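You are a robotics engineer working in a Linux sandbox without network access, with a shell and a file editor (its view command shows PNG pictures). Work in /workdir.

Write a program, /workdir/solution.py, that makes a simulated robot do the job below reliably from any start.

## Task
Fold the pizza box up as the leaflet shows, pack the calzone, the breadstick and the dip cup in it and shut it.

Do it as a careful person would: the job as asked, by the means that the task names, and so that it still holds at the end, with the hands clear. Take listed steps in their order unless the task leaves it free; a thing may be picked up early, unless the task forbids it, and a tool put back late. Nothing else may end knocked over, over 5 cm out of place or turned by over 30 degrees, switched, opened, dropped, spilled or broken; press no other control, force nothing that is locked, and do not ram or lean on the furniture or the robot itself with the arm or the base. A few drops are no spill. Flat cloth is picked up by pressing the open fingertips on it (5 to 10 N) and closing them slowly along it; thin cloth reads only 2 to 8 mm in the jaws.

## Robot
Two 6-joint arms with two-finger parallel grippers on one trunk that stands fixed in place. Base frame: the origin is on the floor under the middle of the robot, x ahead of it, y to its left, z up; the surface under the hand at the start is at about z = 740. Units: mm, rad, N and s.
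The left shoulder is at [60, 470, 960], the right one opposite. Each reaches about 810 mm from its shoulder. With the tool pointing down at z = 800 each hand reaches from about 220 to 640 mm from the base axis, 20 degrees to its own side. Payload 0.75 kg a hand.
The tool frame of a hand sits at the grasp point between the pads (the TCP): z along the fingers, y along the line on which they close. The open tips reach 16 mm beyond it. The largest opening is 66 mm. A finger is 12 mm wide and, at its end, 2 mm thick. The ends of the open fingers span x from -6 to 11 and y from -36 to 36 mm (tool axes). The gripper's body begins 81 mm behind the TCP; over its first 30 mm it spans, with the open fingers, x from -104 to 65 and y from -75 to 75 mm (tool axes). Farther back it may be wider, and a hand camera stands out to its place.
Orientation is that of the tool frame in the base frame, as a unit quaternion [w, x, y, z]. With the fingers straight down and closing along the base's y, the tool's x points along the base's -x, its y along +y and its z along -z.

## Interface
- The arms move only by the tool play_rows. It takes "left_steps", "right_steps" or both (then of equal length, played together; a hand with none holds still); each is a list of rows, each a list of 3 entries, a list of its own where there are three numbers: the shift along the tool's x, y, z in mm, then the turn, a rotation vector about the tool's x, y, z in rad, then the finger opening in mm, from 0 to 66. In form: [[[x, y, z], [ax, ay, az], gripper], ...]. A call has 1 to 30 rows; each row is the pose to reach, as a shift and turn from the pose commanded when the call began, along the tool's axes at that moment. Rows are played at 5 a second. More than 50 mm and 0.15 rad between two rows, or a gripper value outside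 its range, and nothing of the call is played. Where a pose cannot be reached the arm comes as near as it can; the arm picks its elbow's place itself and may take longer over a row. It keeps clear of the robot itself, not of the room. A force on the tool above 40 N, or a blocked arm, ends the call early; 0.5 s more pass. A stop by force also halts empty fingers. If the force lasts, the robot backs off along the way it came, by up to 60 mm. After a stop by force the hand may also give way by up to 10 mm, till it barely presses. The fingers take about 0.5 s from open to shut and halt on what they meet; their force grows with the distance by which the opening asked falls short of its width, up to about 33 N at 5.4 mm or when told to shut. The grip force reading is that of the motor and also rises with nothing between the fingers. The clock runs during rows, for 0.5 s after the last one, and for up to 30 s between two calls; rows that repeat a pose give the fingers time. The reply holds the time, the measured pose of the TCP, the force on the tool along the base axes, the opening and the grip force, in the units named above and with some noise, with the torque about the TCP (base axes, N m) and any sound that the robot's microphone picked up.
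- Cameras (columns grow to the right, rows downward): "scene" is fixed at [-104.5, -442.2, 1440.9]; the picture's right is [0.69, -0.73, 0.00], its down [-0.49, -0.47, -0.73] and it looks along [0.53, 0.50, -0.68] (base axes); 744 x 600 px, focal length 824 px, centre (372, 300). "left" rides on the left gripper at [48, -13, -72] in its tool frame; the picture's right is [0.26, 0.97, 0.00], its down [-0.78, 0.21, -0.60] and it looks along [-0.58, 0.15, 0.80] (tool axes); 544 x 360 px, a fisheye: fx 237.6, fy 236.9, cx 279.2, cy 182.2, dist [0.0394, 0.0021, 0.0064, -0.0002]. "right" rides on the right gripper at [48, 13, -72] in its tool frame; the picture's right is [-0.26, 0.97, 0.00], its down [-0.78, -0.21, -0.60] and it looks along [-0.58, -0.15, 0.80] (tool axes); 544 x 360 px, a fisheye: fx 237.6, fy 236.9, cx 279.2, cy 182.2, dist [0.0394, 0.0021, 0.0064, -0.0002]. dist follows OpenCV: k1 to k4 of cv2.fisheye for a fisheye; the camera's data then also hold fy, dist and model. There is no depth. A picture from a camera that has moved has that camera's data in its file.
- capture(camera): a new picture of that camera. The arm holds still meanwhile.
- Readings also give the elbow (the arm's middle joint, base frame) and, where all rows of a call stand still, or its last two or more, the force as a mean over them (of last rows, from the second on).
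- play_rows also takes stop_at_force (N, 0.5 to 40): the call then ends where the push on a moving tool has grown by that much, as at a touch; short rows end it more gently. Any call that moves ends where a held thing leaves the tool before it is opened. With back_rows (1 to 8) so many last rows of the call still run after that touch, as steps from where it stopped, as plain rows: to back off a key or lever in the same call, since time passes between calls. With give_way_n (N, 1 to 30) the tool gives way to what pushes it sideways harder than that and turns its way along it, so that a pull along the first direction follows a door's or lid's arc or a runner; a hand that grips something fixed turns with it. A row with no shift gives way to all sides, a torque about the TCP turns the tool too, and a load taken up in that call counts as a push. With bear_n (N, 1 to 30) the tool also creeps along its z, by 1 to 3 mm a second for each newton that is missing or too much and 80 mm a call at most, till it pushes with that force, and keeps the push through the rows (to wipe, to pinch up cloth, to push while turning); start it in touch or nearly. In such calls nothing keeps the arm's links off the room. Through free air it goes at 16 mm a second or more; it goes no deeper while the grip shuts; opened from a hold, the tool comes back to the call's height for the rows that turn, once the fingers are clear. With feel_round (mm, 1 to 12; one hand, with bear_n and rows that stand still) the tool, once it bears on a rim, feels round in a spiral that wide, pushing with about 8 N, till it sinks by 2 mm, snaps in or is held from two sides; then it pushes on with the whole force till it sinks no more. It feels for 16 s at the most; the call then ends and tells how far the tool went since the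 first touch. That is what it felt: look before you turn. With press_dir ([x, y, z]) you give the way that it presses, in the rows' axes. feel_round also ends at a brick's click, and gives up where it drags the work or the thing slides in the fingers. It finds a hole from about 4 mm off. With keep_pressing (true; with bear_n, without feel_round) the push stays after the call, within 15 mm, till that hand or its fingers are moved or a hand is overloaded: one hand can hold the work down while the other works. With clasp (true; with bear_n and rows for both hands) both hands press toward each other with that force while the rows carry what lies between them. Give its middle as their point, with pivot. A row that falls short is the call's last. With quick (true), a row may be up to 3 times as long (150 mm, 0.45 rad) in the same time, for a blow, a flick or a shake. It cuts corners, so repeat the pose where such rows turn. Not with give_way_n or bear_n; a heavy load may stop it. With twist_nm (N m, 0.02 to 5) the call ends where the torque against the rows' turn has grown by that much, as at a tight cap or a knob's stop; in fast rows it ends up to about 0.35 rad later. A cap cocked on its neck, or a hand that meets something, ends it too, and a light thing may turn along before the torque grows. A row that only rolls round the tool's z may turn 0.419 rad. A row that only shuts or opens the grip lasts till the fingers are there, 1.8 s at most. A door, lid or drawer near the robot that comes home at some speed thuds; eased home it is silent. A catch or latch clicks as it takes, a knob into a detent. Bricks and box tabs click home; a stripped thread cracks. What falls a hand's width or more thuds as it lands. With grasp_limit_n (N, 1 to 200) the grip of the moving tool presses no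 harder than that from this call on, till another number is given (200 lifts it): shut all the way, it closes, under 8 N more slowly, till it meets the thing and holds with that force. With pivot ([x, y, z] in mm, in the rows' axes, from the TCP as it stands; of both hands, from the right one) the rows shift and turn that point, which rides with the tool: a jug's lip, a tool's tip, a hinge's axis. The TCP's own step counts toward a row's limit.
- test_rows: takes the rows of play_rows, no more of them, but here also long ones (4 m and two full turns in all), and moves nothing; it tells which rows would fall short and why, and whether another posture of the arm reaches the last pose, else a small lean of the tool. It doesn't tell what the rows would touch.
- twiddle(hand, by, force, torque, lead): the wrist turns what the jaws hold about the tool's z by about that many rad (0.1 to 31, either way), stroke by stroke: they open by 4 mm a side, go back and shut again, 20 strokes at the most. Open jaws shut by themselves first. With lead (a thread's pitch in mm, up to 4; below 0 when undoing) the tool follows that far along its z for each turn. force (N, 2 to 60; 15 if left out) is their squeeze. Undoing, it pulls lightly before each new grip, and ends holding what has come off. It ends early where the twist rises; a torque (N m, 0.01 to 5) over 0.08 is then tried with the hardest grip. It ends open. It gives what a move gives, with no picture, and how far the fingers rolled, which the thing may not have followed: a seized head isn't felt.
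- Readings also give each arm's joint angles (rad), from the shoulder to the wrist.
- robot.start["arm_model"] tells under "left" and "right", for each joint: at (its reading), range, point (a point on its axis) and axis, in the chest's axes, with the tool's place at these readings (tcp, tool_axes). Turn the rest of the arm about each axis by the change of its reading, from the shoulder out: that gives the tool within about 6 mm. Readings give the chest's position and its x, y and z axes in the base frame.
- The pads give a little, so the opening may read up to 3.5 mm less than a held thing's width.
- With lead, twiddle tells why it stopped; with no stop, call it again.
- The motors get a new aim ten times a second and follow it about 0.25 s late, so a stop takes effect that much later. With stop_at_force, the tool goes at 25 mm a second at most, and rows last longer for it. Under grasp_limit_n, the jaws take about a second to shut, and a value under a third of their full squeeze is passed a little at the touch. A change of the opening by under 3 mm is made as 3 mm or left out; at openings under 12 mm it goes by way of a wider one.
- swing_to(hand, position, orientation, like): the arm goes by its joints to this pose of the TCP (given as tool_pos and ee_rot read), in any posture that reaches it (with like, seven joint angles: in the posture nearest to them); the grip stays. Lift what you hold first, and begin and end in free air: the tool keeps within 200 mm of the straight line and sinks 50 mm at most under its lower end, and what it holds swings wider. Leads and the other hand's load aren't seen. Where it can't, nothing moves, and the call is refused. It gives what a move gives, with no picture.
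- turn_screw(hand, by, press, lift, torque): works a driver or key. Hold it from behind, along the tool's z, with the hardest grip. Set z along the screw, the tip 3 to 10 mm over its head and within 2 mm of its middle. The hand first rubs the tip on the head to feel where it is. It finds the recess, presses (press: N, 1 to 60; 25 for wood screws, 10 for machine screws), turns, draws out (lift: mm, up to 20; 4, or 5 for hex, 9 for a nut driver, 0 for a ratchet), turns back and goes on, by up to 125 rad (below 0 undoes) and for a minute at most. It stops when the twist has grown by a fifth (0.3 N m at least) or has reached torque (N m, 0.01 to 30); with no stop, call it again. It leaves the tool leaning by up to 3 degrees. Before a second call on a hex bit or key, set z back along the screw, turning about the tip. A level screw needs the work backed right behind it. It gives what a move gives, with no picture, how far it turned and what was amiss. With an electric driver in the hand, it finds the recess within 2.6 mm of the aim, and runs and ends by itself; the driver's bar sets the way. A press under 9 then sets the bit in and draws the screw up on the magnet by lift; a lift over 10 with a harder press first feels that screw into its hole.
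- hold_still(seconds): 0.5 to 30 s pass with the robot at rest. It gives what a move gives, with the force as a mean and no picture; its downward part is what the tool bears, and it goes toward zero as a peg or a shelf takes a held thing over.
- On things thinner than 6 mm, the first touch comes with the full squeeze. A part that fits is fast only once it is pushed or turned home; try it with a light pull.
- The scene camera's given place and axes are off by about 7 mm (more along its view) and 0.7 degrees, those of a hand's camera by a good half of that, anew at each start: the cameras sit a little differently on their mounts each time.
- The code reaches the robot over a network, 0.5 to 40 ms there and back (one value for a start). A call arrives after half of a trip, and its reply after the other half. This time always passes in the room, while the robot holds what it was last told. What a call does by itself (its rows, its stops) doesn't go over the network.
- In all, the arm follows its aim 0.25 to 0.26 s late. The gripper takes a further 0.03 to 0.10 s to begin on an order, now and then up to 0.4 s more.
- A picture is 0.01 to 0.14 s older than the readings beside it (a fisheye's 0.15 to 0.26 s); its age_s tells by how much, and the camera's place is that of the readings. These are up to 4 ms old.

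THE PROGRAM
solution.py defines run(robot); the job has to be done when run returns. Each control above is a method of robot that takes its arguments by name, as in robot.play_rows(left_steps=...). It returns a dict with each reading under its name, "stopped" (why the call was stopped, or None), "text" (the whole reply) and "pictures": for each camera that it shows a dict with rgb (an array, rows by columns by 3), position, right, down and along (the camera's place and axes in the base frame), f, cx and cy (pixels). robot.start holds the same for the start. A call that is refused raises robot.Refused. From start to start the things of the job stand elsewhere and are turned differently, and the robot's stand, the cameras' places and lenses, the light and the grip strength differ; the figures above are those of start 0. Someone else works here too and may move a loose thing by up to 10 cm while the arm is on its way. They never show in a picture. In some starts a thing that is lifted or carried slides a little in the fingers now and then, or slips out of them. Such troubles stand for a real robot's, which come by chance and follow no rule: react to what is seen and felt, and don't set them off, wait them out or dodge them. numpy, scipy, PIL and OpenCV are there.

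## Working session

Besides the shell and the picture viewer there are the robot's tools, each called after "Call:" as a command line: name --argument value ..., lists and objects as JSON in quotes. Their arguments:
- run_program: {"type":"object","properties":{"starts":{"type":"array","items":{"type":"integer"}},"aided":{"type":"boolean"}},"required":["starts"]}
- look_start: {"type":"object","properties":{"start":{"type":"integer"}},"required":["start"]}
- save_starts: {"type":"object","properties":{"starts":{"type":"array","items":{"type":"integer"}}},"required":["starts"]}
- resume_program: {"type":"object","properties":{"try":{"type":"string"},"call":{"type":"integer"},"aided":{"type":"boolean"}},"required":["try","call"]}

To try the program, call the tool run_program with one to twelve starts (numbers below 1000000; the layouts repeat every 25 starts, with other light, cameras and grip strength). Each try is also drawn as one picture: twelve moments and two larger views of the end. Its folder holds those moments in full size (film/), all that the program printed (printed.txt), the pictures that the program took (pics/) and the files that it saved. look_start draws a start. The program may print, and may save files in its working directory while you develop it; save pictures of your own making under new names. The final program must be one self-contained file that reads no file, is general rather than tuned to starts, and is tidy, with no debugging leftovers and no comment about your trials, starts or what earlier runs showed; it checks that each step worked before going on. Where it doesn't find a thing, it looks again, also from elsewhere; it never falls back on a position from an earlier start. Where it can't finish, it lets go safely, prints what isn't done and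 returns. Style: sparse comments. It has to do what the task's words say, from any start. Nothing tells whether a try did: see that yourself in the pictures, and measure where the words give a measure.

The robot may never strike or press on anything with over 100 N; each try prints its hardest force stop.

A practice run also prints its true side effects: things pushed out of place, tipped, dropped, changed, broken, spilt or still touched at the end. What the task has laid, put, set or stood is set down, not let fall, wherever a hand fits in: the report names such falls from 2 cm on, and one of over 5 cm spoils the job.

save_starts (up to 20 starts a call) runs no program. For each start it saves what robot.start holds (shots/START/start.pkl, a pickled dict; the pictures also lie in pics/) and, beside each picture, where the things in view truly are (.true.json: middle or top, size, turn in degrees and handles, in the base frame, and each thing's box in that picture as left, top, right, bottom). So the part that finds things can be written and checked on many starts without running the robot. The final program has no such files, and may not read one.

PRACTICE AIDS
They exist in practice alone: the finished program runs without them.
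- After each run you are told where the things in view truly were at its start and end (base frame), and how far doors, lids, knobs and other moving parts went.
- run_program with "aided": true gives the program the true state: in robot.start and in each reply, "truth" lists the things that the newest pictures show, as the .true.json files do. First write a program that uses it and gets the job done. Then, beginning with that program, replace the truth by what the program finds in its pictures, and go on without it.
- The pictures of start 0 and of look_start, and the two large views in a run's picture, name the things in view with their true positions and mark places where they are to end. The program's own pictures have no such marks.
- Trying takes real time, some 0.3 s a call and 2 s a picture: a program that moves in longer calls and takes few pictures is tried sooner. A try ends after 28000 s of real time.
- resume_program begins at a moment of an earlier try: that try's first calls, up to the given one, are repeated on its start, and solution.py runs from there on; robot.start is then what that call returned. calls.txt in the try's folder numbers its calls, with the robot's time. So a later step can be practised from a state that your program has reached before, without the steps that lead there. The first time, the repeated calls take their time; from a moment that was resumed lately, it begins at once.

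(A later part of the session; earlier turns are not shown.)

```bash
cd /workdir && cat src/arm.py
```

```text
STIFFNESS = np.array([75, 300, 310, 58, 115, 12]) * 1000
TIP = np.array([2.5, 0, 16])
PLATFORM = (175, 833)
BODY = np.array([(0, -52, -97, 27), (0, 52, -97, 27), (0, -18, -103, 32), (0, 18, -103, 32), (-79, 0, -105, 29),
                 (-45, 0, -115, 26), (48, 0, -82, 22), (0, 0, -135, 38), (0, 0, -168, 36), (0, 0, -200, 38)], float)
NOTHING = np.zeros((1, 3)), np.zeros(1)
KNUCKLES = np.array([14, 26, 40, 56, 74])


class Stuck(Exception):
    """The work cannot go on from here."""


class Again(Stuck):
    """This attempt went wrong; look, and make another."""


class NoWay(Stuck):
    """A piece of work is out of reach; ease() tells its merit with the box elsewhere."""

    def __init__(self, text, ease):
        super().__init__(text)
        self.ease = ease


class Step:
    """A tool pose with its opening, the force to exert at a point of the tool, and the box's shape by then."""

    def __init__(self, T, width, push=(0, 0, 0), point=TIP, box=None):
        self.T, self.width, self.box = T, width, box
        self.push, self.point = np.array(push, float), np.array(point, float)

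    def toward(self, other, s):
        point = self.point + s * (other.point - self.point)
        T = blend(self.T @ pose(self.point), other.T @ pose(other.point), s) @ pose(-point)
        return Step(T, self.width + s * (other.width - self.width), self.push + s * (other.push - self.push), point)

    def moved(self, shift=(0, 0, 0), width=None, push=(0, 0, 0)):
        return Step(pose(shift) @ self.T, self.width if width is None else width, push, self.point, self.box)


def finger(p, R, width, side=0, push=(0, 0, 0), order=None):
    """The step that puts one fingertip (or the middle between them) at p."""
    point = TIP + Y * side * width / 2
    return Step(pose(p - R @ point, R), width if order is None else order, push, point)


def tip_corner(R, direction, width):
    """The point of the fingertips that is foremost in a direction."""
    return TIP + np.clip(8 * direction @ R, -1, 1) * [6, width / 2 + 2, 0]


def corner(p, R, width, push=(0, 0, 0)):
    """The step that puts the lowest corner of the fingertips at p."""
    point = tip_corner(R, -Z, width)
    return Step(pose(p - R @ point, R), width, push, point)


def leaning(heading, tilt, roll=0):
    """Tool axes with the wrist leaning toward a heading; the jaws are level at roll 0 and 180."""
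    d = np.array([np.cos(rad(heading)), np.sin(rad(heading)), 0])
    return axes(-Z * np.cos(rad(tilt)) - d * np.sin(rad(tilt)), cross(d, Z)) @ turn(Z * rad(roll))


class Arm:
    def __init__(self, start, name):
        self.name = name
        self.chain = Chain(start["arm_model"][name], np.array(start["chest position"]))
        self.offset, self.mount, self.balance = np.zeros(6), np.zeros(6), None
        self.low = np.maximum(self.chain.limits[:, 0], [-9, -9, 0.3, -9, 0.2, -9])
        self.high = np.minimum(self.chain.limits[:, 1], [9, 9, 2.6, 9, 2.1, 9])
        self.read(start)
        self.eye = apply(inv(self.raw), start["pictures"][name]["position"])
        self.sync()

    def read(self, reply):
        w, x, y, z = reply[self.name + "_ee_rot"]
        self.joints = list(reply[self.name + "_joint angles"])
        self.q = np.array(self.joints)[self.chain.used]
        self.raw = pose(reply[self.name + "_tool_pos"], Rotation.from_quat([x, y, z, w]).as_matrix())
        self.force = np.array(reply[self.name + "_wrist_force"])
        self.width = reply[self.name + "_width"]

    @property
    def at(self):
        return self.chain.tool(self.q + self.offset) @ inv(self.chain.tool(self.q)) @ self.raw

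    def correct(self, offset, mount):
        self.aim, self.strain = self.aim + offset - self.offset, self.strain + offset - self.offset
        self.offset, self.mount = offset, mount
        self.step = Step(self.chain.tool(self.aim), self.step.width)

    def sync(self):
        self.step = Step(self.at, self.width)
        self.aim = self.strain = self.q + self.offset
        self.side = np.zeros(6)
        self.command, self.anchored = self.raw, False

    def room(self, q):
        """How far the joints are from their limits."""
        return min((q - self.offset - self.low).min(), (self.high - q + self.offset).min())

    def balls(self, q, width):
        """Spheres that cover the fingers, the hand and the arm."""
        elbow, wrist, T, _ = self.chain.links(q)
        s = np.r_[KNUCKLES, KNUCKLES]
        side = np.repeat([-1, 1], len(KNUCKLES))
        fingers = np.column_stack([2.5 - 0.055 * s, side * (width / 2 + 0.2 * s), 16 - s, 4.5 + 0.19 * s])
        hand = np.vstack([fingers, BODY])
        links = [a + (b - a) * k for a, b in ((wrist, elbow), (elbow, self.chain.shoulder)) for k in np.arange(1, 7) / 6]
        return np.vstack([apply(T, hand[:, :3]), links]), np.r_[hand[:, 3], np.full(len(links), 42)]

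    def posture(self, step, near=None):
        q = self.chain.solve(step.T)
        if q is None or near is not None and np.abs(q - near).max() > 0.9:
            raise Stuck(f"the {self.name} arm cannot reach {step.T[:3, 3].round()}")
        return q

    def lead(self, step):
        """The pose to command so that the soft arm ends in the step, with its force."""
        q = self.posture(step, self.aim)
        elbow, wrist, T, axis = self.chain.links(q)
        pivot = np.array([self.chain.shoulder] * 2 + [elbow] + [wrist] * 3)
        bend = np.cross(apply(T, step.point) - pivot, step.push)
        bend = np.sum(axis * bend, 1) / STIFFNESS
        load = np.sum(axis * np.cross(wrist + 90 * T[:3, 2] - pivot, -Z), 1) / 1000
        strain = q + 0.05 * bend
        self.side = np.clip(self.side + (strain - self.strain) / 0.001, -1, 1)
        self.aim, self.step, self.strain = q, step, strain
        sag = load * [0, 0.041, 0.027, 0.11, 0.04, 0]
        rub = np.array([0.0016, 0.004 + 0.021 * abs(load[1]), 0.007, 0.0036, 0.0037, 0.0035])
        rub *= np.where(self.side * bend < 0, np.maximum(0, 1 - np.abs(bend) / rub), 1)
        return self.chain.tool(q - self.offset - sag + bend + rub * self.side)

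    def line(self, goals, pace=25, angle=0.1):
        a, steps = self.step, []
        for b in goals:
            d, t = gap(a.T, b.T)
            n = int(max(d / pace, t / angle, np.linalg.norm(b.push - a.push) / 6)) + 1
            steps += [a.toward(b, (i + 1) / n) for i in range(n)]
            a = b
        return steps


class Rig:
    """Moves both arms, clear of each other and of the room."""

    def __init__(self, robot):
        self.robot = robot
        self.left, self.right = Arm(robot.start, "left"), Arm(robot.start, "right")
        self.box = None
        self.behind, self.aisle = 560, -80
        self.loose, self.packed = np.empty((0, 4)), {}
        self.clicks = 0

    def other(self, arm):
        return self.right if arm is self.left else self.left

    def take(self, reply):
        self.left.read(reply)
        self.right.read(reply)
        self.clicks += str(reply.get("heard", "")).count("click")

    def anchor(self, arm):
        """Make the commanded pose known again; rows are counted from it."""
        command = arm.lead(arm.step)
        x, y, z, w = Rotation.from_matrix(command[:3, :3]).as_quat()
        try:
            reply = self.robot.swing_to(hand=arm.name, position=command[:3, 3].tolist(), orientation=[w, x, y, z], like=arm.joints)
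        except self.robot.Refused:
            return
        self.take(reply)
        if reply["stopped"]:
            arm.sync()
        else:
            arm.command, arm.anchored = command, True

    def recover(self, moved):
        """A stop lets both arms go slack: anchor them, and bring an arm that stood still back to its work."""
        kept = {arm: arm.step for arm in (self.left, self.right) if arm not in moved}
        for arm in (self.left, self.right):
            arm.sync()
        for arm in (self.left, self.right):
            self.anchor(arm)
        for arm, step in kept.items():
            if np.any(step.push):
                self.play({arm: arm.line([step.moved(), step], 5)}, again=False)

    def play(self, plans, again=True, **options):
        """Play steps on one or both arms; False if that was cut short."""
        rows, last = [], {arm: arm.command for arm in plans}
        for j in range(max(map(len, plans.values()))):
            steps = {arm: plan[min(j, len(plan) - 1)] for arm, plan in plans.items()}
            poses = {arm: arm.lead(step) for arm, step in steps.items()}
            n = int(max(np.max(np.array(gap(last[arm], poses[arm])) / (48, 0.145)) for arm in plans)) + 1
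            rows += [{arm: (blend(last[arm], poses[arm], (i + 1) / n), steps[arm].width) for arm in plans} for i in range(n)]
            last = poses
        for i in range(0, len(rows), 30):
            part, call = rows[i:i + 30], {}
            for arm in plans:
                moves = [(inv(arm.command) @ row[arm][0], row[arm][1]) for row in part]
                call[arm.name + "_steps"] = [[D[:3, 3].tolist(), turn_of(D[:3, :3]).tolist(), float(np.clip(width, 0, 66))]
                                             for D, width in moves]
                arm.command = part[-1][arm][0]
            reply = self.robot.play_rows(**call, **options)
            self.take(reply)
            if reply["stopped"] or any("out of reach" in key for key in reply):
                self.recover(plans if again else (self.left, self.right))
                return False
        return True

    def do(self, plans, **options):
        if not self.play(plans, **options):
            raise Again("a move was cut short")

    def go(self, arm, *goals, pace=25, angle=0.1, **options):
        self.do({arm: arm.line(goals, pace, angle)}, **options)

    def grip(self, arm, width, rows=2, **options):
        self.do({arm: [arm.step.moved(width=width, push=arm.step.push)] * rows}, **options)

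    @staticmethod
    def apart(a, b):
        return (cdist(a[0], b[0]) - a[1][:, None] - b[1]).min() - 10

    def clearance(self, arm, q, width, box=None, touch=(), beside=None):
        """The least room to spare around the arm, in mm; the fingers may touch the named panels."""
        centre, radius = arm.balls(q, width)
        n = 2 * len(KNUCKLES)
        x, z = centre[:, 0], centre[:, 2]
        out = np.column_stack([x - PLATFORM[0], z - PLATFORM[1]])
        platform = np.linalg.norm(np.maximum(out, 0), axis=1) + np.minimum(out.max(1), 0)
        leaflet = (self.behind + 0.75 * (z - TABLE) - x) * 0.8
        leaflet += np.maximum(0, self.aisle - centre[:, 1]) * 3
        room = [(platform - radius).min() - 4, (leaflet - radius).min(), (z - radius)[n:].min() - TABLE - 8]
        room.append((np.linalg.norm(centre - arm.chain.shoulder, axis=1) - radius)[:n + len(BODY)].min() - 130)
        if beside is None:
            beside = self.other(arm).balls(self.other(arm).aim, self.other(arm).step.width)
        room.append(self.apart((centre, radius), beside))
        box = box or self.box
        for balls in [self.loose] + [np.c_[apply(box.place, balls[:, :3]), balls[:, 3]] for balls in self.packed.values()]:
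            room.append((cdist(centre, balls[:, :3]) - radius[:, None] - balls[:, 3]).min(initial=99) - 4)
        return min(*room, self.off_box(centre, radius, box, touch))

    @staticmethod
    def off_box(centre, radius, box, touch=()):
        """The room between the hand's spheres and the raised panels."""
        if box is None:
            return np.inf
        points, names = box.raised()
        n = 2 * len(KNUCKLES)
        apart = cdist(centre[:n + len(BODY)], points) - radius[:n + len(BODY), None]
        apart[n:] -= 5
        apart[:n, np.isin(names, touch)] = np.inf
        return apart.min(initial=np.inf)

    def merit(self, arm, steps, touch=(), beside=None):
        """How comfortably the arm can go through the steps; below zero it cannot."""
        merit, last = 1.0, None
        for step in steps:
            q = arm.chain.solve(step.T)
            if q is None or last is not None and np.abs(q - last).max() > 2:
                return -9
            merit, last = min(merit, (arm.room(q) - 0.03) / 0.15), q
            if merit < 0:
                return merit - 1
        for step in steps:
            merit = min(merit, self.clearance(arm, arm.chain.solve(step.T), step.width, step.box, touch, beside) / 15)
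            if merit < -1:
                break
        return merit

    def choose(self, arm, ways, steps_of, touch=(), beside=None):
        """Of (cost, way) pairs, the way with the best merit for its cost; None if none is possible."""
        best, found = -np.inf, None
        for cost, way in sorted(ways, key=lambda pair: pair[0]):
            if 1 - cost <= best:
                break
            merit = self.merit(arm, steps_of(way), touch, beside)
            if merit >= 0 and merit - cost > best:
                best, found = merit - cost, way
        return found

    def route(self, arm, goal, width):
        """Joint postures that lead to the goal through free air, with a wide berth round the box if there is one."""
        def between(a, b, fine=1.0):
            n = int(np.abs((b - a) / [0.045, 0.045, 0.045, 0.09, 0.09, 0.11]).max() * fine) + 1
            return [a + (b - a) * (i + 1) / n for i in range(n)]

        def passable(q):
            p = arm.chain.tool(q)[:3, 3]
            wanted = min(berth, *[room + np.linalg.norm(p - end) / 6 for end, room in ends])
            return p[2] > floor and self.off_box(*arm.balls(q, width), self.box) >= wanted and self.clearance(arm, q, width) >= least

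        def free(a, b):
            return all(map(passable, between(a, b, 0.8)))

        start = arm.aim
        ends = [(arm.chain.tool(q)[:3, 3], self.off_box(*arm.balls(q, width), self.box) - 4) for q in (start, goal)]
        least = min(10, self.clearance(arm, start, width) - 2, self.clearance(arm, goal, width) - 2)
        floor = min(TABLE + 70, *[end[2] - 4 for end, _ in ends])
        for berth in (28, least):
            if free(start, goal):
                return between(start, goal)
            random = np.random.default_rng(0)
            for scatter in np.linspace(0.1, 1, 150):
                lift = scatter * random.normal([-0.3, -0.5, 0.1, 0, 0, 0], [0.3, 0.25, 0.25, 0.3, 0.3, 0.3])
                share = random.uniform(0, 0.5)
                a, b = (np.clip(start + (goal - start) * s + lift, arm.low + 0.15, arm.high - 0.15) for s in (share, 1 - share))
                if free(start, a) and free(b, goal) and free(a, b):
                    return between(start, a) + between(a, b) + between(b, goal)
        raise Stuck(f"the {arm.name} arm finds no free way")

    def park(self, arm):
        self.travel(arm, Step(pose([330, 440 * np.sign(arm.chain.shoulder[1]), 960], axes(-Z, Y)), 40))

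    def travel(self, arm, goal):
        q, other = arm.posture(goal), self.other(arm)
        if self.apart(arm.balls(q, goal.width), other.balls(other.aim, other.step.width)) < 0 and not np.any(other.step.push):
            self.park(other)
        for _ in range(3):
            if not arm.anchored:
                self.anchor(arm)
            path = self.route(arm, q, max(goal.width, arm.step.width))
            steps = [Step(arm.chain.tool(p), goal.width) for p in [arm.aim, *path, q]]
            if self.play({arm: steps}) and arm.anchored:
                arm.step = goal
                return
        raise Stuck(f"the {arm.name} arm is held up on its way")
```

```bash
cd /workdir && cat src/box2.py; cat tuck.py; cat t24.py; cat src/dev2.py
```

```text
TABLE = 740.0
CARD = 3.0


def mirrored(half):
    return half + [(-x, y) for x, y in half[::-1]]


def blank():
    """Each panel's parent, outward direction, crease distance and outline on the flat blank."""
    panels = {
        "base": (None, (0, 0), 0, mirrored([(86.5, -91.5), (86.5, 91.5)])),
        "front": ("base", (0, -1), 91.5, mirrored([(86.5, -142.6), (86.5, -91.5)])),
        "top": ("front", (0, -1), 142.6, mirrored([(83.8, -149.4), (83.8, -142.6)])),
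        "inner": ("top", (0, -1), 149.4, mirrored([(80.8, -198.7), (83.8, -149.4)])),
        "back": ("base", (0, 1), 91.5, mirrored([(86.5, 91.5), (86.5, 142.8)])),
        "lid": ("back", (0, 1), 142.8, mirrored([(82, 142.8), (82, 316.2)])),
        "flap": ("lid", (0, 1), 316.2, mirrored([(77.4, 316.2), (65.5, 358.4)])),
    }
    for s, n in ((-1, "near "), (1, "far ")):
        for name, parent, out, crease, outline in (
            ("side", "base", (s, 0), 86.5, [(86.5, -88.2), (137.6, -88.2), (137.6, 88.2), (86.5, 88.2)]),
            ("front ear", n + "side", (0, -1), 88.2,
             [(88.5, -148), (125.7, -148), (135.7, -128.2), (135.7, -88.2), (88.5, -88.2)]),
            ("back ear", n + "side", (0, 1), 88.2,
             [(88.5, 88.2), (135.7, 88.2), (135.7, 126.8), (125.7, 146.6), (88.5, 146.6)]),
            ("wing", "lid", (s, 0), 82,
             [(82, 147), (94.6, 152.6), (105.9, 163.4), (115.7, 178.2), (125.1, 196.6), (125.1, 292.3), (82, 309.4)]),
        ):
            panels[n + name] = (parent, out, crease, [(s * x, y) for x, y in outline[::s]])
    return {name: Panel(*p) for name, p in panels.items()}


class Panel:
    def __init__(self, parent, out, crease, outline):
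        self.parent = parent
        self.out = np.array([*out, 0.0])
        self.along = np.cross(self.out, Z)
        self.hinge = self.out * crease + Z * CARD / 2
        self.outline = np.array(outline, float)
        self.span = (self.outline @ self.out[:2]).max() - crease
        self.length = np.ptp(self.outline @ self.along[:2])
        edge = np.roll(self.outline, -1, 0) - self.outline
        self.normals = edge[:, ::-1] * [1, -1] / np.linalg.norm(edge, axis=1)[:, None]
        self.reach = np.sum(self.normals * self.outline, 1)
        rim = [np.linspace(a, a + e, int(np.linalg.norm(e) / 9) + 1, endpoint=False) for a, e in zip(self.outline, edge)]
        grid = np.mgrid[-140:140:20, -200:360:20].reshape(2, -1).T
        self.rim = np.insert(np.vstack(rim), 2, CARD / 2, 1)
        self.cloud = np.insert(np.vstack([*rim, grid[self.covers(grid, -5)]]), 2, CARD / 2, 1)

    def point(self, across, radius, height=0.0):
        """A point of the flat blank: along the crease (as x or y), out from it and above the underside."""
        return np.abs(self.along) * across + self.hinge + self.out * radius + Z * (height - CARD / 2)

    def covers(self, points, margin=0.0):
        return np.all(points[..., :2] @ self.normals.T - self.reach < margin, -1)


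PANELS = blank()
CREASES = list(PANELS)[1:]
RIM = np.vstack([panel.rim for panel in PANELS.values()])
RIM_STEP = np.vstack([np.roll(panel.rim, -1, 0) - panel.rim for panel in PANELS.values()])
RIM_PANEL = np.concatenate([[i] * len(panel.rim) for i, panel in enumerate(PANELS.values())])


class Box:
    def __init__(self, place, angles=None):
        self.place = place
        self.angles = {name: 0.0 for name in PANELS} | (angles or {})
        self.frames, self.cloud = {}, None

    def bent(self, angles):
        return Box(self.place, self.angles | angles)

    def varied(self, x):
        """Shifted (mm) and turned (degrees) in its own axes, and with each crease bent further."""
        angles = {name: max(self.angles[name] + a, -80 if name.endswith("ear") else -5) for name, a in zip(CREASES, x[6:])}
        return Box(self.place @ pose(x[:3], turn(rad(x[3:6]))), angles)

    def on_table(self):
        return Box(pose([*self.place[:2, 3], TABLE], turn(Z * rad(self.yaw))), self.angles)

    @property
    def yaw(self):
        return deg(np.arctan2(self.place[1, 0], self.place[0, 0]))

    def rim_frames(self):
        return np.array([self.frame(name) for name in PANELS])[RIM_PANEL]

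    def frame(self, name):
        """From the flat blank to the room, for one panel."""
        panel = PANELS[name]
        if panel.parent is None:
            return self.place
        if name not in self.frames:
            self.frames[name] = self.frame(panel.parent) @ about(panel.hinge, panel.along, rad(self.angles[name]))
        return self.frames[name]

    def raised(self):
        """Points on the panels that stand off the table, and the panel of each."""
        if self.cloud is None:
            points = np.vstack([apply(self.frame(name), panel.cloud) for name, panel in PANELS.items()])
            names = np.concatenate([[name] * len(panel.cloud) for name, panel in PANELS.items()])
            high = points[:, 2] > TABLE + 8
            self.cloud = points[high], names[high]
        return self.cloud


def finger_points(width):
    """Points on the edges of both fingers, in the tool frame."""
    s = np.arange(0, 60, 1.5)
    return np.vstack([np.column_stack([x, side * (width / 2 + y), 16 - s])
                      for x in (-3.5 - 0.28 * s, 8.5 + 0.17 * s) for y in (0.1 * s, 2 + 0.38 * s) for side in (-1, 1)])


def against(box, name, across, radius, R, width=0, torque=0.0, drop=0.0):
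    """The step in which the fingers touch a panel's outer face, with their tips near the given spot."""
    panel, F = PANELS[name], box.frame(name)
    back = -F[:3, 2]
    if back[2] < 0:
        back = unit(back * [1, 1, 0])
    spot = apply(F, panel.point(across, radius))
    spot[2] = max(spot[2] - drop, TABLE + 5)
    T = pose(spot - R @ tip_corner(R, F[:3, 2], width), R)
    points = finger_points(width)
    flat, way = apply(inv(F) @ T, points), F[:3, :3].T @ back
    shift = flat[:, 2] / -way[2]
    flat += shift[:, None] * way
    shift -= 1000 * ~panel.covers(flat, 0.5)
    weight = np.exp((shift - shift.max()) / 0.5)
    weight /= weight.sum()
    T[:3, 3] += back * (shift.max() if shift.max() > -500 else 0)
    lever = max((weight @ flat - panel.hinge) @ panel.out, 20)
    push = F[:3, 2] * [1, 1, np.interp(F[2, 2], [-0.75, -0.3, 0, 0.1], [2.4, 1, 1, 0.55])]
    return Step(T, width, push / (push @ F[:3, 2]) * torque / lever, weight @ points, box)


def beside(step, name, margin):
    """The step drawn back from a panel's outer face, so far that the fingers can rise past it."""
    F = step.box.frame(name)
    back = unit(-F[:3, 2] * [1, 1, 0])
    panel, fingers = apply(F, PANELS[name].cloud), apply(step.T, finger_points(step.width))
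    near = (cdist(panel @ cross(back, Z)[:, None], fingers @ cross(back, Z)[:, None]) < 12) & (panel[:, 2:] > fingers[:, 2] - 4)
    overlap = (panel @ back)[:, None] - fingers @ back
    return step.moved(back * (overlap[near].max(initial=0) + margin))
import glob,re,sys
rows=[]
for f in sorted(sum([glob.glob(p+'/log.txt') for p in sys.argv[1:]],[])):
    st={};out=[];rest=None;n=0
    for l in open(f):
        if l.startswith('== shut'):
            n+=1
            if n>1: break
            rest=st.get('fl')
        if re.match(r'\s+\d+ \w+:\d+ [LR] e',l):
            for k,v in re.findall(r' (@|ba|li|fl)=([-\d,]+)',l): st[k]=eval(v)
            m=re.match(r'\s+\d+ shut:\d+ R e(\[.*?\]) F(\[.*?\]).* L e',l)
            if m: out.append((st['ba']+st['li'],st['fl'],eval(m[1]),st.get('@')))
    if len(out)<6: continue
    rows.append((out[2][1],f"{f.split('/')[1]:13s} rest {rest} x{out[0][3][0]} "+' '.join(f'{t}/{fl}' for t,fl,_,_ in out[:6])+f" e3 {out[2][2]} e6 {out[5][2]} shove {out[5][3][0]-out[0][3][0]},{out[5][3][1]-out[0][3][1]}".replace(', ',',')))
for _,r in sorted(rows): print(r)
import glob,re,numpy as np
R=[]
for f in sorted(sum([glob.glob('runs/'+p+'/log.txt') for p in ('08[0-8]*','09[1-5]*','100*','10[5-9]*')],[])):
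    st={};k=99;n=0
    for l in open(f):
        if l.startswith('== shut'): k=0;n+=1
        m=re.match(r'\d+ glance:\d+ r .* d=(\[.*?\])',l)
        if m: d=eval(m[1]); at=st.get('@')
        if re.match(r'\s+\d+ \w+:\d+ [LR] e',l):
            for a,v in re.findall(r' (@|ba|li|fl)=([-\d,]+)',l): st[a]=eval(v)
            m=re.match(r'\s+\d+ shut:\d+ R e(\[.*?\]) F(\[.*?\]).* L e(\[.*?\])',l)
            if m:
                k+=1
                if k==1 and at and 'ba' in st: R.append((n,st['ba']+st['li'],*eval(m[3])[1:],st['@'][1]-at[1],d[1]))
R=np.array(R,float)
for sel,name in ((R[:,0]==1,'first'),(R[:,0]>1,'redo'),(R[:,0]>0,'all')):
    r=R[sel]; A=np.c_[np.ones(len(r)),r[:,2:4]]
    c=np.linalg.lstsq(A,r[:,1],rcond=None)[0]
    print(name,len(r),'T',r[:,1].mean().round(1),r[:,1].std().round(1),'ey',r[:,2].mean().round(1),'ez',r[:,3].mean().round(1),'fit',c.round(2),'res',(r[:,1]-A@c).std().round(1),'slide',r[:,4].mean().round(1),r[:,4].std().round(1))
import pickle, sys, time
np.set_printoptions(suppress=True, precision=1, linewidth=200)
TRUE_NAMES = {"front wall": "front", "wall top": "top", "inner wall": "inner", "back wall": "back", "lid flap": "flap"}
SHORT = {name: "".join(w[0] for w in name.split()) if " " in name else name[:2] for name in CREASES}


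class Dev:
    """Logging and comparison with the truth; not part of the final program."""

    def __init__(self, robot):
        self.T, self._old, self.views, self.calls, self.t0 = {}, {}, [], 0, time.time()
        self.file = open("log.txt", "w", buffering=1)
        super().__init__(robot)
        self.note(robot.start); self.changes()

    def say(self, *a):
        print(*a, file=self.file)

    def note(self, r):
        self.T.update({t["name"].replace("pizza box", "").strip(): t for t in r.get("truth", [])})

    def true_box(self):
        b = self.T.get("")
        if b is None: return self.box
        return Box(pose([b["centre"][0], b["centre"][1], 740], turn(Z * rad(b["yaw"]))),
                   {TRUE_NAMES.get(n, n).replace("left", "near").replace("right", "far").replace("lid wing", "wing"): t["now"] for n, t in self.T.items() if "now" in t})

    def changes(self):
        if "" not in self.T: return ""
        b = self.true_box()
        now = {"@": f"{b.place[0, 3]:.0f},{b.place[1, 3]:.0f},{b.yaw:.0f}" + (f" tilt{self.T['']['tilt']}" if self.T[""]["tilt"] else "")} | {SHORT[n]: f"{a + 0:.0f}".replace("-0", "0") for n, a in b.angles.items() if n != "base"}
        for n in ("calzone", "breadstick", "dip cup", "serving board"):
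            if n in self.T: now[n[:3]] = str([int(v) for v in self.T[n]["centre"]] + [int(self.T[n]["yaw"]), int(self.T[n]["tilt"])]).replace(" ", "")
        old, self._old = self._old, now
        return " ".join(f"{k}={v}" for k, v in now.items() if old.get(k, "0") != v)

    def where(self):
        f, names = sys._getframe(2), []
        while f and len(names) < 1:
            if f.f_code.co_name not in ("go", "do", "grip", "play", "rise", "take", "where", "snap", "view", "travel", "approach", "track", "<lambda>", "recover", "anchor"): names.append(f"{f.f_code.co_name}:{f.f_lineno}")
            f = f.f_back
        return "<".join(names)

    def take(self, r):
        super().take(r)
        self.note(r); self.calls += 1
        for h in (self.left, self.right): h.squeeze = r[h.name + "_gripper_force"]
        if r["stopped"]: self.say("  STOP", self.where(), str(r["stopped"])[:110], self.left.force.round(), self.right.force.round())
        odd = {key: v for key, v in r.items() if "reach" in key or "hear" in key}
        if odd: self.say("  ODD", str(odd)[:160])

    def play(self, plans, **k):
        ok = super().play(plans, **k)
        if sys._getframe(1).f_code.co_name != "travel":
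            self.say(f"  {self.calls} {self.where()}", *[f"{h.name[0].upper()} e{(apply(h.at, h.step.point) - apply(h.step.T, h.step.point)).round().astype(int).tolist()} F{h.force.round().astype(int).tolist()} w{h.width:.1f}/{h.squeeze:.0f}".replace(", ", ",") for h in plans], self.changes())
        return ok

    def go(self, arm, *goals, **k):
        if sys._getframe(1).f_code.co_name in globals().get("SPLIT", ()):
            for goal in goals: super().go(arm, goal, **k)
        else: super().go(arm, *goals, **k)

    def snap(self, arm):
        if self.calls > globals().get("MAXCALL", 9999): raise SystemExit
        r = self.robot.capture(camera=arm.name); self.note(r); self.calls += 1
        v = View(r["pictures"][arm.name], arm, self.other(arm))
        o = self.other(arm)
        v.log = dict(call=self.calls, where=self.where(), hand=arm.name, lens=v.lens | {"rgb": cv2.imencode(".png", v.lens["rgb"])[1]},
                     arms={h.name: dict(q=h.q, raw=h.raw, width=h.width, offset=h.offset, mount=h.mount) for h in (arm, o)},
                     box=(self.box.place, dict(self.box.angles)), true=(self.true_box().place, self.true_box().angles), T=dict(self.T), fixed=dict(self.fixed), tracks=[])
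        with open("views.pkl", "ab") as f: pickle.dump(v.log, f)
        return v

    def compare(self, box, names=()):
        t = self.true_box()
        return f"d={(box.place[:2, 3] - t.place[:2, 3]).round().astype(int).tolist()} {box.yaw - t.yaw:.0f} ".replace(", ", ",") + " ".join(f"{SHORT[n]}={box.angles[n]:.0f}/{t.angles[n]:.0f}" for n in CREASES if n in names or abs(box.angles[n] - t.angles[n]) > 7)

    def track(self, views, creases={}, shift=4, yaw=1.5):
        fit, view = super().track(views, creases, shift, yaw), views[-1]
        with open("views.pkl", "ab") as f: pickle.dump(dict(track=(self.calls, creases, shift, yaw)), f)
        self.say(f"{self.calls} {self.where()} {view.arm.name[0]} {fit.hits}/{fit.shown} s{100 * fit.stray:.0f}", self.compare(fit.box, [n for n in creases if creases[n] > 10]))
        return fit

    def adjust(self, sights):
        m = super().adjust(sights)
        self.last_adjust = f"{len(sights)} misfit {m:.1f} " + self.compare(self.box)
        self.say(self.calls, "cal", sights[-1][0].arm.name[0], sights[-1][1].hits, self.last_adjust)
        return m

    def calibrate(self):
        super().calibrate()
        for h in (self.left, self.right): self.say(h.name, (h.offset * 100).round(1).tolist(), h.mount[:3].round(1).tolist(), deg(h.mount[3:]).round(1).tolist())
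        self.say("edge", self.edge)
        pickle.dump(self.bare, open("bare.pkl", "wb"))
        print("cal", self.last_adjust, "edge", self.edge)

    def find_food(self, view, *a):
        found = super().find_food(view, *a)
        self.say(self.calls, "food", *[f"{n[:3]} d={(it.foot - [*self.T[n]['centre'][:2], self.T[n]['foot_top_z'][0]]).round(1).tolist()} h={(it.heading - self.T[n]['yaw'] + 90) % 180 - 90:.0f} m{it.misfit:.2f}" if n in self.T else n for n, it in found.items()])
        return found

    def until(self, what, done, act, look, tries=5):
        def logged():
            if self.calls > globals().get("MAXCALL", 9999): raise SystemExit
            self.say("==", what, "call", self.calls, "t", int(time.time() - self.t0))
            self.save()
            try:
                act()
            except Stuck as e:
                self.say("!!", type(e).__name__, e); print("!!", self.calls, what, e)
                raise
        super().until(what, done, logged, look, tries)

    def plan(self, arm, ways, steps_of, what, *a, **k):
        way = super().plan(arm, ways, steps_of, what, *a, **k)
        self.say("  plan", what, [w for w in (way if isinstance(way, tuple) else [way]) if np.ndim(w) < 2], *["stacked" for w in (way if isinstance(way, tuple) else []) if np.ndim(w) == 2 and abs(w[2, 1]) > .1])
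        return way

    def route(self, arm, goal, width):
        t = time.process_time()
        path = super().route(arm, goal, width)
        room = min(self.off_box(*arm.balls(q, width), self.box) for q in path)
        self.say("  route", self.where(), len(path), f"room {room:.0f} cpu {time.process_time() - t:.1f}")
        return path

    def withdraw(self):
        self.say("!! withdraw", sys.exc_info()[1])
        super().withdraw()

    def drag(self, goal, *a):
        self.say("== drag to", goal[:2, 3].round(), "call", self.calls)
        try:
            super().drag(goal, *a)
        except Stuck as e:
            self.say("!!", type(e).__name__, e)
            raise

    def carry(self, goal, *a):
        self.say("== carry to", goal[:2, 3].round(), a[0].name, a[1], "call", self.calls)
        try:
            super().carry(goal, *a)
        except Stuck as e:
            self.say("!!", type(e).__name__, e)
            raise

    KEEP = "handled tall packed bare edge things loose fixed card_yellow ideal behind clicks calls T".split()

    def save(self):
        state = {k: getattr(self, k) for k in self.KEEP} | {"box": (self.box.place, self.box.angles)}
        for h in (self.left, self.right):
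            state[h.name] = {k: v for k, v in vars(h).items() if k not in ("chain", "step")} | {"step": vars(h.step) | {"box": None}}
        with open("states.pkl", "ab") as f: pickle.dump(state, f)

    def restore(self, state):
        for k in self.KEEP: setattr(self, k, state.get(k, getattr(self, k)))
        self.seen = self.box = Box(*state["box"])
        for h in (self.left, self.right):
            vars(h).update({k: v for k, v in state[h.name].items() if k != "step"}); h.step = Step(**state[h.name]["step"])


class G(Dev, Job):
    pass


def run(robot, state=None, first=0, last=99):
    if "RESUME" in globals():
        import base64, zlib
        state, first = pickle.loads(zlib.decompress(base64.b64decode(RESUME[0]))), RESUME[1]
        robot.start.setdefault("pictures", {})
        for h in ("left", "right"): robot.start["pictures"].setdefault(h, {"position": np.zeros(3)})
    g = G(robot)
    import cProfile; prof = cProfile.Profile()
    if "PROFILE" in globals(): prof.enable()
    if state: g.restore(state); g.changes()
    try:
        for i, (step, what) in list(enumerate(STEPS))[first:globals().get("LAST", 99)]:
            g.say("######", i, what, "call", g.calls)
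            if i: g.save()
            trouble = g.attempt(step)
            if trouble: raise Stuck(trouble)
        g.withdraw()
        print("ALL DONE")
    except (Stuck, SystemExit) as e:
        print("STUCK in", what, e); g.say("STUCK", e)
    g._old = {}
    if "PROFILE" in globals(): prof.disable(); prof.dump_stats("prof.out")
    print(g.calls, "calls", int(time.time() - g.t0), "s", g.changes())
```

```bash
cd /workdir && python3 tuck.py 'runs/1*' | cut -c1-200; python3 t24.py; awk '/###### 8/,0' runs/109_start347/log.txt | grep -vE "^  route" | cut -c1-190 | head -70
```

```text
first 66 T 151.8 1.2 ey -3.2 ez -1.3 fit [ 1.506e+02 -2.000e-02 -8.400e-01] res 0.9 slide -4.8 2.0
redo 16 T 158.4 2.9 ey -3.6 ez -3.0 fit [159.98   0.94  -0.58] res 2.7 slide -6.5 1.7
all 82 T 153.0 3.1 ey -3.3 ez -1.6 fit [149.89  -0.    -1.94] res 2.2 slide -5.2 2.0
###### 8 shutting the lid call 508
512 inspect:955 l 250/261 s6 d=[8,4] 0 ba=34/35 li=11/10
== shut the lid call 512 t 1775
  plan bring the lid over [1]
  plan tuck the flap in [1]
  plan press the front wall []
514 glance:936 r 51/55 s0 d=[7,2] 0 
  515 press_front:1459 R e[0,-1,2] F[-7,-5,3] w30.0/0 
  516 press_front:1460 R e[1,-1,-1] F[1,0,14] w30.0/0 
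  520 shut:1611 L e[1,5,-4] F[-6,7,5] w65.4/0 fr=90 ba=90 li=63 nbe=90 fbe=90
  521 shut:1616 R e[2,3,1] F[8,5,-5] w30.0/0 @=428,43,0 fr=89 li=62 cal=[402,17,754,-87,0] bre=[471,46,753,-90,0] dip=[407,93,756,0,0]
  523 shut:1620 R e[0,-1,1] F[-7,-5,2] w0.0/26 L e[-5,-5,-3] F[-4,4,3] w65.5/0 @=424,37,0 li=63 cal=[398,11,754,-87,0] bre=[467,40,753,-90,0] dip=[403,88,756,0,0]
  524 shut:1620 R e[1,-2,-1] F[-6,-9,3] w0.0/26 L e[-5,-5,-3] F[-6,5,3] w65.8/1 @=425,37,0 ba=85 li=73 fl=60 nbe=89 fbe=89 bre=[467,41,753,-90,0]
  525 shut:1620 R e[8,-7,1] F[-7,-13,4] w0.0/25 L e[-1,0,-4] F[-4,7,3] w65.9/1 @=430,42,1 fl=74 cal=[405,14,754,-86,0] bre=[472,45,753,-88,0] dip=[407,91,756,1,0]
  526 shut:1620 R e[9,-5,4] F[2,-5,7] w0.0/26 L e[-1,0,-3] F[-6,7,6] w65.8/1 @=430,43,1 ba=86 li=77 fl=82 fw=89 cal=[405,15,754,-86,0] bre=[473,46,753,-88,0] dip=[408,92,756,1,0]
  527 shut:1620 R e[9,-3,14] F[0,-9,13] w0.0/25 L e[0,1,-1] F[-6,8,9] w65.8/0 @=431,44,1 li=80 fl=78 cal=[406,16,754,-86,0] bre=[473,48,753,-88,0] dip=[408,93,756,1,0]
  528 shut:1620 R e[12,1,28] F[-8,-16,23] w0.0/25 L e[2,3,3] F[-11,13,13] w65.9/1 @=433,45,2 cal=[407,17,754,-85,0] bre=[475,49,753,-88,0] dip=[410,95,756,1,0]
  529 shut:1621 L e[2,3,5] F[-11,13,20] w66.0/2 
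  530 shut:1623 R e[0,-2,-1] F[8,6,-5] w0.0/26 @=432,41,1 ba=89 li=88 fl=36 nbe=90 fbe=90 cal=[407,13,754,-86,0] bre=[475,45,753,-88,0] dip=[409,92,756,1,0]
  531 shut:1624 L e[1,0,-1] F[-4,3,10] w65.0/3 ba=90 li=87 fl=37
  532 shut:1628 R e[0,-2,0] F[0,1,-6] w0.0/26 
  plan press the lid [1]
  534 press_lid:1643 R e[-1,2,3] F[1,1,8] w0.0/26 ba=89 li=89 fl=17 nw=89
  535 press_lid:1646 L e[2,-1,1] F[0,-1,-5] w64.2/0 fr=90 fl=15
  536 press_lid:1647 R e[0,1,2] F[9,5,-4] w0.0/26 fr=89 ba=66 li=57 fl=38 nbe=88 fbe=88
542 inspect:955 l 88/124 s4 d=[8,20] 0 ba=74/52 li=33/54 fl=90/38
542 inspect:955 l 93/168 s5 d=[7,23] 2 ba=78/52 li=36/54 fl=91/38
545 inspect:955 l 143/179 s5 d=[9,19] 1 ba=80/52 li=22/54 fl=67/38
545 inspect:955 l 119/243 s10 d=[7,16] 5 ba=78/52 li=38/54 fl=82/38
547 inspect:955 l 207/297 s3 d=[10,18] 0 ba=84/52 li=18/54 fl=75/38
551 inspect:955 l 157/248 s6 d=[6,-2] -1 ba=55/52 li=48/54 fl=57/38
551 inspect:955 l 144/250 s5 d=[6,-1] -1 ba=54/52 li=50/54 fl=52/38
553 inspect:955 l 233/328 s2 d=[8,4] -0 ba=69/52 li=32/54 fl=44/38
553 inspect:955 l 240/333 s2 d=[8,4] -0 ba=69/52 li=33/54 fl=39/38
555 inspect:955 l 263/345 s2 d=[8,5] 1 ba=67/52 li=36/54 fl=53/38
== shut the lid call 555 t 1961
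  plan bring the lid over [1]
  plan tuck the flap in [1]
  plan press the front wall []
557 glance:936 r 36/39 s7 d=[7,3] 0 ba=67/52 li=36/54 fl=53/38
  558 press_front:1459 R e[-3,-2,1] F[-6,-5,3] w30.0/0 ba=52 li=54 nbe=87 fbe=87
  559 press_front:1460 R e[-2,-1,-1] F[-5,-4,15] w29.9/0 fr=90
  562 shut:1611 L e[-1,2,-3] F[-11,9,8] w64.8/2 ba=90 li=64 fl=43 nbe=90 fbe=90 dip=[410,92,756,1,0]
  563 shut:1616 R e[0,1,3] F[8,5,-4] w30.0/0 @=434,39,1 fr=89 to=90 ba=89 li=65 fl=42 cal=[408,11,754,-86,0] bre=[476,44,753,-88,0] dip=[411,90,756,1,0]
  565 shut:1620 R e[-1,0,1] F[-7,-6,1] w0.0/26 L e[-2,-6,-2] F[0,1,4] w64.3/0 @=432,32,1 ba=88 li=66 cal=[406,5,754,-86,0] bre=[474,37,753,-88,0] dip=[409,84,756,1,0]
  566 shut:1620 R e[1,0,0] F[-7,-7,3] w0.0/26 L e[-2,-6,-2] F[-1,2,3] w64.3/0 @=432,31,1 ba=85 li=74 fl=43 nbe=89 fbe=89 cal=[407,4,754,-86,0] bre=[475,36,753,-88,0] dip=[410,83,756,1,0]
  567 shut:1620 R e[6,-5,3] F[-8,-12,4] w0.0/26 L e[1,-2,-3] F[-3,4,3] w64.4/1 @=437,35,3 ba=86 li=75 cal=[412,7,754,-85,0] bre=[480,41,753,-87,0] dip=[413,86,756,3,0]
  568 shut:1620 R e[6,-3,5] F[2,-4,5] w0.0/26 L e[1,-1,-3] F[-3,5,6] w64.4/0 @=437,37,3 li=79 cal=[412,9,754,-85,0] bre=[480,43,753,-87,0] dip=[413,88,755,3,0]
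  569 shut:1620 R e[4,-2,4] F[2,-4,5] w0.0/26 L e[1,1,-4] F[-3,6,4] w64.6/1 @=436,39,2 ba=87 li=85 cal=[411,11,754,-85,0] bre=[479,44,753,-88,0] dip=[413,91,755,2,0]
  570 shut:1620 R e[4,-2,5] F[0,-5,6] w0.0/26 L e[2,1,-3] F[-1,4,5] w64.3/0 @=436,40,2 li=89 fl=38 fw=88 cal=[411,12,754,-85,0] bre=[479,45,753,-88,0]
  571 shut:1621 L e[2,1,-3] F[1,2,5] w64.6/1 fl=36 dip=[413,91,756,2,0]
  572 shut:1623 R e[2,1,0] F[9,6,-4] w0.0/26 @=435,39,2 li=90 fl=28 cal=[410,11,754,-86,0] bre=[478,44,753,-88,0] dip=[412,91,756,2,0]
  573 shut:1624 L e[0,0,0] F[0,2,11] w62.8/7 fr=90 dip=[412,90,756,2,0]
!! Again the lid does not sink, so its flap is outside
  574 back_off:1666 R e[0,0,1] F[-7,-5,3] w14.0/0 fl=27
  575 back_off:1671 R e[-1,2,1] F[8,6,-3] w14.0/0 nw=88
  576 back_off:1666 L e[1,-1,1] F[-6,4,3] w65.6/0 @=436,38,2 ba=88 li=87 fl=36 nbe=90 fbe=90 bre=[479,43,753,-88,0] dip=[413,90,756,2,0]
  577 back_off:1671 L e[-1,0,0] F[9,-3,-4] w65.6/0 fr=89 ba=52 li=56 nbe=87 fbe=87
583 inspect:955 l 138/206 s4 d=[7,19] 0 ba=76/52 li=34/56 fl=90/36
583 inspect:955 l 136/208 s4 d=[7,20] -0 ba=77/52 li=33/56 fl=90/36
586 inspect:955 l 185/245 s9 d=[8,18] 0 ba=74/52 li=35/56 fl=90/36
586 inspect:955 l 173/428 s81 d=[10,-18] 1 ba=72/52 li=41/56 fl=71/36
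588 inspect:955 l 222/289 s8 d=[10,16] -0 ba=84/52 li=18/56 fl=79/36
592 inspect:955 l 134/239 s5 d=[5,-2] -2 ba=53/52 li=53/56 fl=52/36
592 inspect:955 l 136/237 s7 d=[5,-4] -2 ba=54/52 li=51/56 fl=58/36
594 inspect:955 l 238/323 s2 d=[7,4] -1 ba=65/52 li=40/56 fl=82/36
594 inspect:955 l 234/320 s3 d=[7,4] -1 ba=71/52 li=32/56 fl=41/36
596 inspect:955 l 242/339 s3 d=[9,6] -0 ba=68/52 li=37/56 fl=54/36
596 inspect:955 l 247/350 s2 d=[9,6] -0 ba=68/52 li=37/56 fl=54/36
598 inspect:955 l 273/361 s2 d=[9,5] -0 ba=60/52 li=48/56 fl=37/36Traceback (most recent call last):
  File "/workdir/tuck.py", line 13, in <module>
    if m: out.append((st['ba']+st['li'],st['fl'],eval(m[1]),st.get('@')))
                                        ~~^^^^^^
KeyError: 'fl'
```

```bash
cd /workdir && sed -i "s/if m: out.append/if m and 'fl' in st and 'ba' in st: out.append/" tuck.py && python3 tuck.py 'runs/09*' 'runs/1*' | cut -c1-200; awk '/###### 8/,0' runs/109_start339/log.txt | grep -vE "^  route" | cut -c1-150 | head -40
```

```text
107_start321  rest None x380 155/70 160/72 166/72 170/70 157/56 158/65 e3 [-4,7,5] e6 [-1,0,-1] shove 0,-2
109_start347  rest 57 x424 153/57 158/60 158/74 163/82 166/78 166/78 e3 [8,-7,1] e6 [12,1,28] shove 9,8
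094_start222  rest 54 x431 152/54 156/66 157/84 157/100 163/108 167/109 e3 [7,-7,1] e6 [3,0,3] shove 5,2
100_start324  rest 59 x378 151/59 155/72 156/89 158/99 164/105 170/108 e3 [4,-2,4] e6 [3,1,3] shove 2,1
094_start216  rest 63 x382 153/63 157/70 158/90 159/105 164/110 170/113 e3 [8,-5,2] e6 [5,0,4] shove 5,2
095_start218  rest 61 x380 154/61 156/71 157/93 159/105 165/109 170/109 e3 [4,-4,1] e6 [3,0,3] shove 3,1
091_start21   rest 55 x386 152/55 154/76 155/95 157/104 162/109 167/110 e3 [4,-4,2] e6 [1,1,4] shove 2,0
095_start211  rest 60 x382 152/60 154/77 156/95 158/106 164/111 168/112 e3 [6,-4,2] e6 [2,1,4] shove 1,1
095_start224  rest 60 x379 152/60 155/78 155/95 157/106 164/112 168/112 e3 [5,-3,3] e6 [3,1,2] shove 2,-1
091_start29   rest 62 x380 152/62 155/81 156/96 159/106 164/111 170/110 e3 [6,-3,2] e6 [3,0,3] shove 2,0
094_start206  rest 55 x374 151/55 154/76 155/96 158/103 163/108 168/109 e3 [8,-2,2] e6 [4,1,3] shove 3,1
091_start30   rest 60 x381 152/60 155/77 155/97 158/106 163/113 167/112 e3 [5,-4,2] e6 [2,1,5] shove 3,0
095_start207  rest 64 x378 152/64 155/80 156/97 158/109 164/115 168/114 e3 [7,-3,3] e6 [3,2,4] shove 2,0
094_start202  rest 55 x387 151/55 155/73 156/98 157/108 163/112 168/110 e3 [6,-5,2] e6 [2,-1,3] shove 2,0
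094_start213  rest 74 x383 155/73 156/78 157/98 161/110 166/115 172/112 e3 [6,-5,0] e6 [4,-2,3] shove 3,1
100_start311  rest 56 x386 152/56 156/72 156/98 158/109 164/112 170/112 e3 [8,-5,1] e6 [5,0,3] shove 2,1
100_start323  rest 60 x389 152/60 154/84 156/99 158/108 163/112 168/114 e3 [6,-5,2] e6 [3,0,4] shove 1,0
109_start330  rest 65 x379 151/65 154/79 155/100 158/107 164/112 168/112 e3 [4,-3,1] e6 [1,2,4] shove 0,1
091_start26   rest 68 x387 154/68 156/81 156/101 159/114 165/117 170/117 e3 [5,-4,2] e6 [3,1,3] shove 2,0
100_start322  rest 62 x421 152/62 155/80 155/101 157/112 163/116 168/118 e3 [7,-6,1] e6 [4,0,4] shove 2,1
091_start39   rest 57 x370 152/57 155/78 155/102 158/110 164/113 170/113 e3 [5,-4,0] e6 [3,1,3] shove 1,1
095_start208  rest 58 x370 152/58 155/77 155/103 158/111 164/116 168/116 e3 [6,-4,1] e6 [3,1,4] shove 2,0
094_start200  rest 62 x382 152/62 154/84 154/105 157/109 163/111 168/113 e3 [6,-4,1] e6 [2,2,3] shove 2,0
094_start221  rest 64 x381 152/64 155/82 155/105 159/112 164/112 168/113 e3 [5,-4,1] e6 [2,2,3] shove 1,0
109_start339  rest 60 x374 149/68 155/89 156/105 158/111 164/118 168/117 e3 [8,-6,-1] e6 [3,1,3] shove 0,6
109_start346  rest 68 x387 152/68 155/82 155/105 159/111 164/116 168/116 e3 [6,-4,1] e6 [2,2,5] shove 1,0
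091_start49   rest 70 x379 153/70 155/85 155/106 158/110 165/112 170/113 e3 [4,-4,1] e6 [1,1,2] shove 1,0
095_start219  rest 62 x375 151/62 153/81 154/106 157/110 164/106 168/108 e3 [4,-3,0] e6 [2,2,4] shove 0,0
091_start23   rest 55 x390 150/55 155/85 153/108 156/114 162/116 166/117 e3 [7,-4,0] e6 [2,2,3] shove 0,2
094_start212  rest 60 x379 149/60 153/84 154/108 156/112 162/116 167/116 e3 [6,-3,2] e6 [0,2,3] shove 1,1
095_start215  rest 55 x379 150/55 154/88 153/108 156/115 162/117 166/117 e3 [5,-4,0] e6 [2,2,5] shove 0,0
095_start203  rest 62 x383 151/62 153/87 153/110 156/114 162/114 167/112 e3 [5,-3,2] e6 [1,3,3] shove 1,-1
109_start340  rest 60 x377 148/75 153/94 155/110 157/115 163/119 167/119 e3 [9,-6,1] e6 [3,0,4] shove -1,4
091_start20   rest 65 x390 151/65 153/87 153/111 156/116 162/114 166/113 e3 [3,-3,1] e6 [0,3,4] shove 0,0
091_start45   rest 67 x383 152/67 154/84 155/112 158/115 164/116 167/115 e3 [6,-4,0] e6 [2,2,3] shove 1,1
094_start210  rest 59 x361 150/59 153/88 154/112 157/115 164/116 167/116 e3 [6,-4,1] e6 [2,1,4] shove 0,1
095_start214  rest 67 x382 153/67 155/88 156/112 159/117 164/117 168/116 e3 [6,-4,-1] e6 [1,2,4] shove 0,0
100_start316  rest 67 x385 152/67 154/85 153/112 157/115 163/118 167/118 e3 [5,-3,1] e6 [1,3,4] shove 1,-1
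109_start334  rest 69 x375 151/69 154/87 154/115 158/117 163/120 167/119 e3 [5,-3,1] e6 [1,1,3] shove 0,1
094_start209  rest 68 x371 151/68 153/92 153/117 157/120 164/117 168/116 e3 [5,-3,2] e6 [1,1,3] shove 0,0
095_start217  rest 71 x376 151/71 154/90 154/118 157/119 164/117 168/118 e3 [5,-3,2] e6 [2,2,4] shove 0,1
091_start40   rest 68 x374 152/68 154/92 154/123 159/124 163/123 167/123 e3 [5,-3,1] e6 [1,3,5] shove 1,-2
###### 8 shutting the lid call 546
550 inspect:955 l 264/270 s4 d=[8,0] 0 ba=34/35 li=12/10
== shut the lid call 550 t 1993
  plan bring the lid over [1]
  plan tuck the flap in [1]
  plan press the front wall []
552 glance:936 r 38/41 s6 d=[8,1] 0 
  553 press_front:1459 R e[-1,0,0] F[-5,-6,3] w30.5/0 
  554 press_front:1460 R e[1,1,-1] F[-3,-3,16] w30.5/0 fr=90
  558 shut:1611 L e[2,3,-3] F[-6,5,4] w65.9/0 @=376,89,0 to=91 in=88 ba=90 li=60 nbe=90 fbe=90 cal=[344,62,754,-89,0] bre=[414,92,753,-90,0] dip=[349,
  559 shut:1616 R e[0,0,-1] F[8,6,-6] w30.5/0 @=376,88,0 fr=89 cal=[343,61,754,-89,0] bre=[414,91,753,-90,0] dip=[349,140,756,-7,0]
  561 shut:1620 R e[0,0,0] F[-6,-8,4] w0.0/23 L e[-1,-4,-1] F[-1,2,4] w65.9/0 @=374,83,0 li=59 fl=68 cal=[342,56,754,-88,0] bre=[412,86,753,-89,0] dip
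  562 shut:1620 R e[3,-2,-1] F[-4,-8,4] w0.0/23 L e[-1,-3,-2] F[-2,4,4] w65.9/0 @=375,84,1 ba=85 li=70 fl=89 nbe=89 fbe=89 cal=[343,56,754,-88,0] bre=
  563 shut:1620 R e[8,-6,-1] F[-6,-14,4] w0.0/23 L e[-1,-3,-2] F[-3,4,4] w65.9/0 @=375,87,1 li=71 fl=105 cal=[344,59,754,-88,0] bre=[414,90,753,-89,0]
  564 shut:1620 R e[6,-2,3] F[3,-3,5] w0.0/23 L e[0,-3,1] F[-3,4,9] w65.9/1 li=73 fl=111
  565 shut:1620 R e[4,0,3] F[3,-2,3] w0.0/22 L e[0,-3,2] F[-2,4,6] w65.9/0 @=375,88,1 ba=86 li=78 fl=118 cal=[343,60,754,-88,0] bre=[413,91,753,-89,0]
  566 shut:1620 R e[3,1,3] F[2,-2,4] w0.0/22 L e[-1,-3,1] F[-3,3,10] w65.9/0 @=374,89,0 li=82 fl=117 cal=[342,61,754,-88,0] bre=[413,92,753,-89,0] dip
  567 shut:1621 L e[-1,-3,2] F[-2,3,12] w65.9/0 ba=87 li=83 fl=116
  568 shut:1623 R e[1,1,0] F[8,8,-5] w0.0/23 @=374,90,0 li=87 fl=91 bre=[412,92,753,-89,0] dip=[347,142,755,-6,0]
  569 shut:1624 L e[-2,-2,-2] F[2,-2,5] w65.9/0 li=91 fl=88
  570 shut:1628 R e[0,0,0] F[3,3,-5] w0.0/23 
  plan press the lid [1]
  572 press_lid:1643 R e[1,-1,-2] F[0,1,3] w0.0/23 ba=88 li=93 fl=87 dip=[347,142,756,-6,0]
  573 press_lid:1646 L e[1,1,1] F[0,-1,-5] w65.9/0 
  574 press_lid:1647 R e[0,0,-1] F[8,7,-4] w0.0/23 fl=86 nbe=90 fbe=90
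579 inspect:955 l 361/432 s0 d=[8,1] -0 li=89/93
579 inspect:955 l 360/430 s0 d=[8,1] -0 li=89/93
581 inspect:955 l 422/478 s0 d=[8,1] 0 li=90/93
!! withdraw None
```

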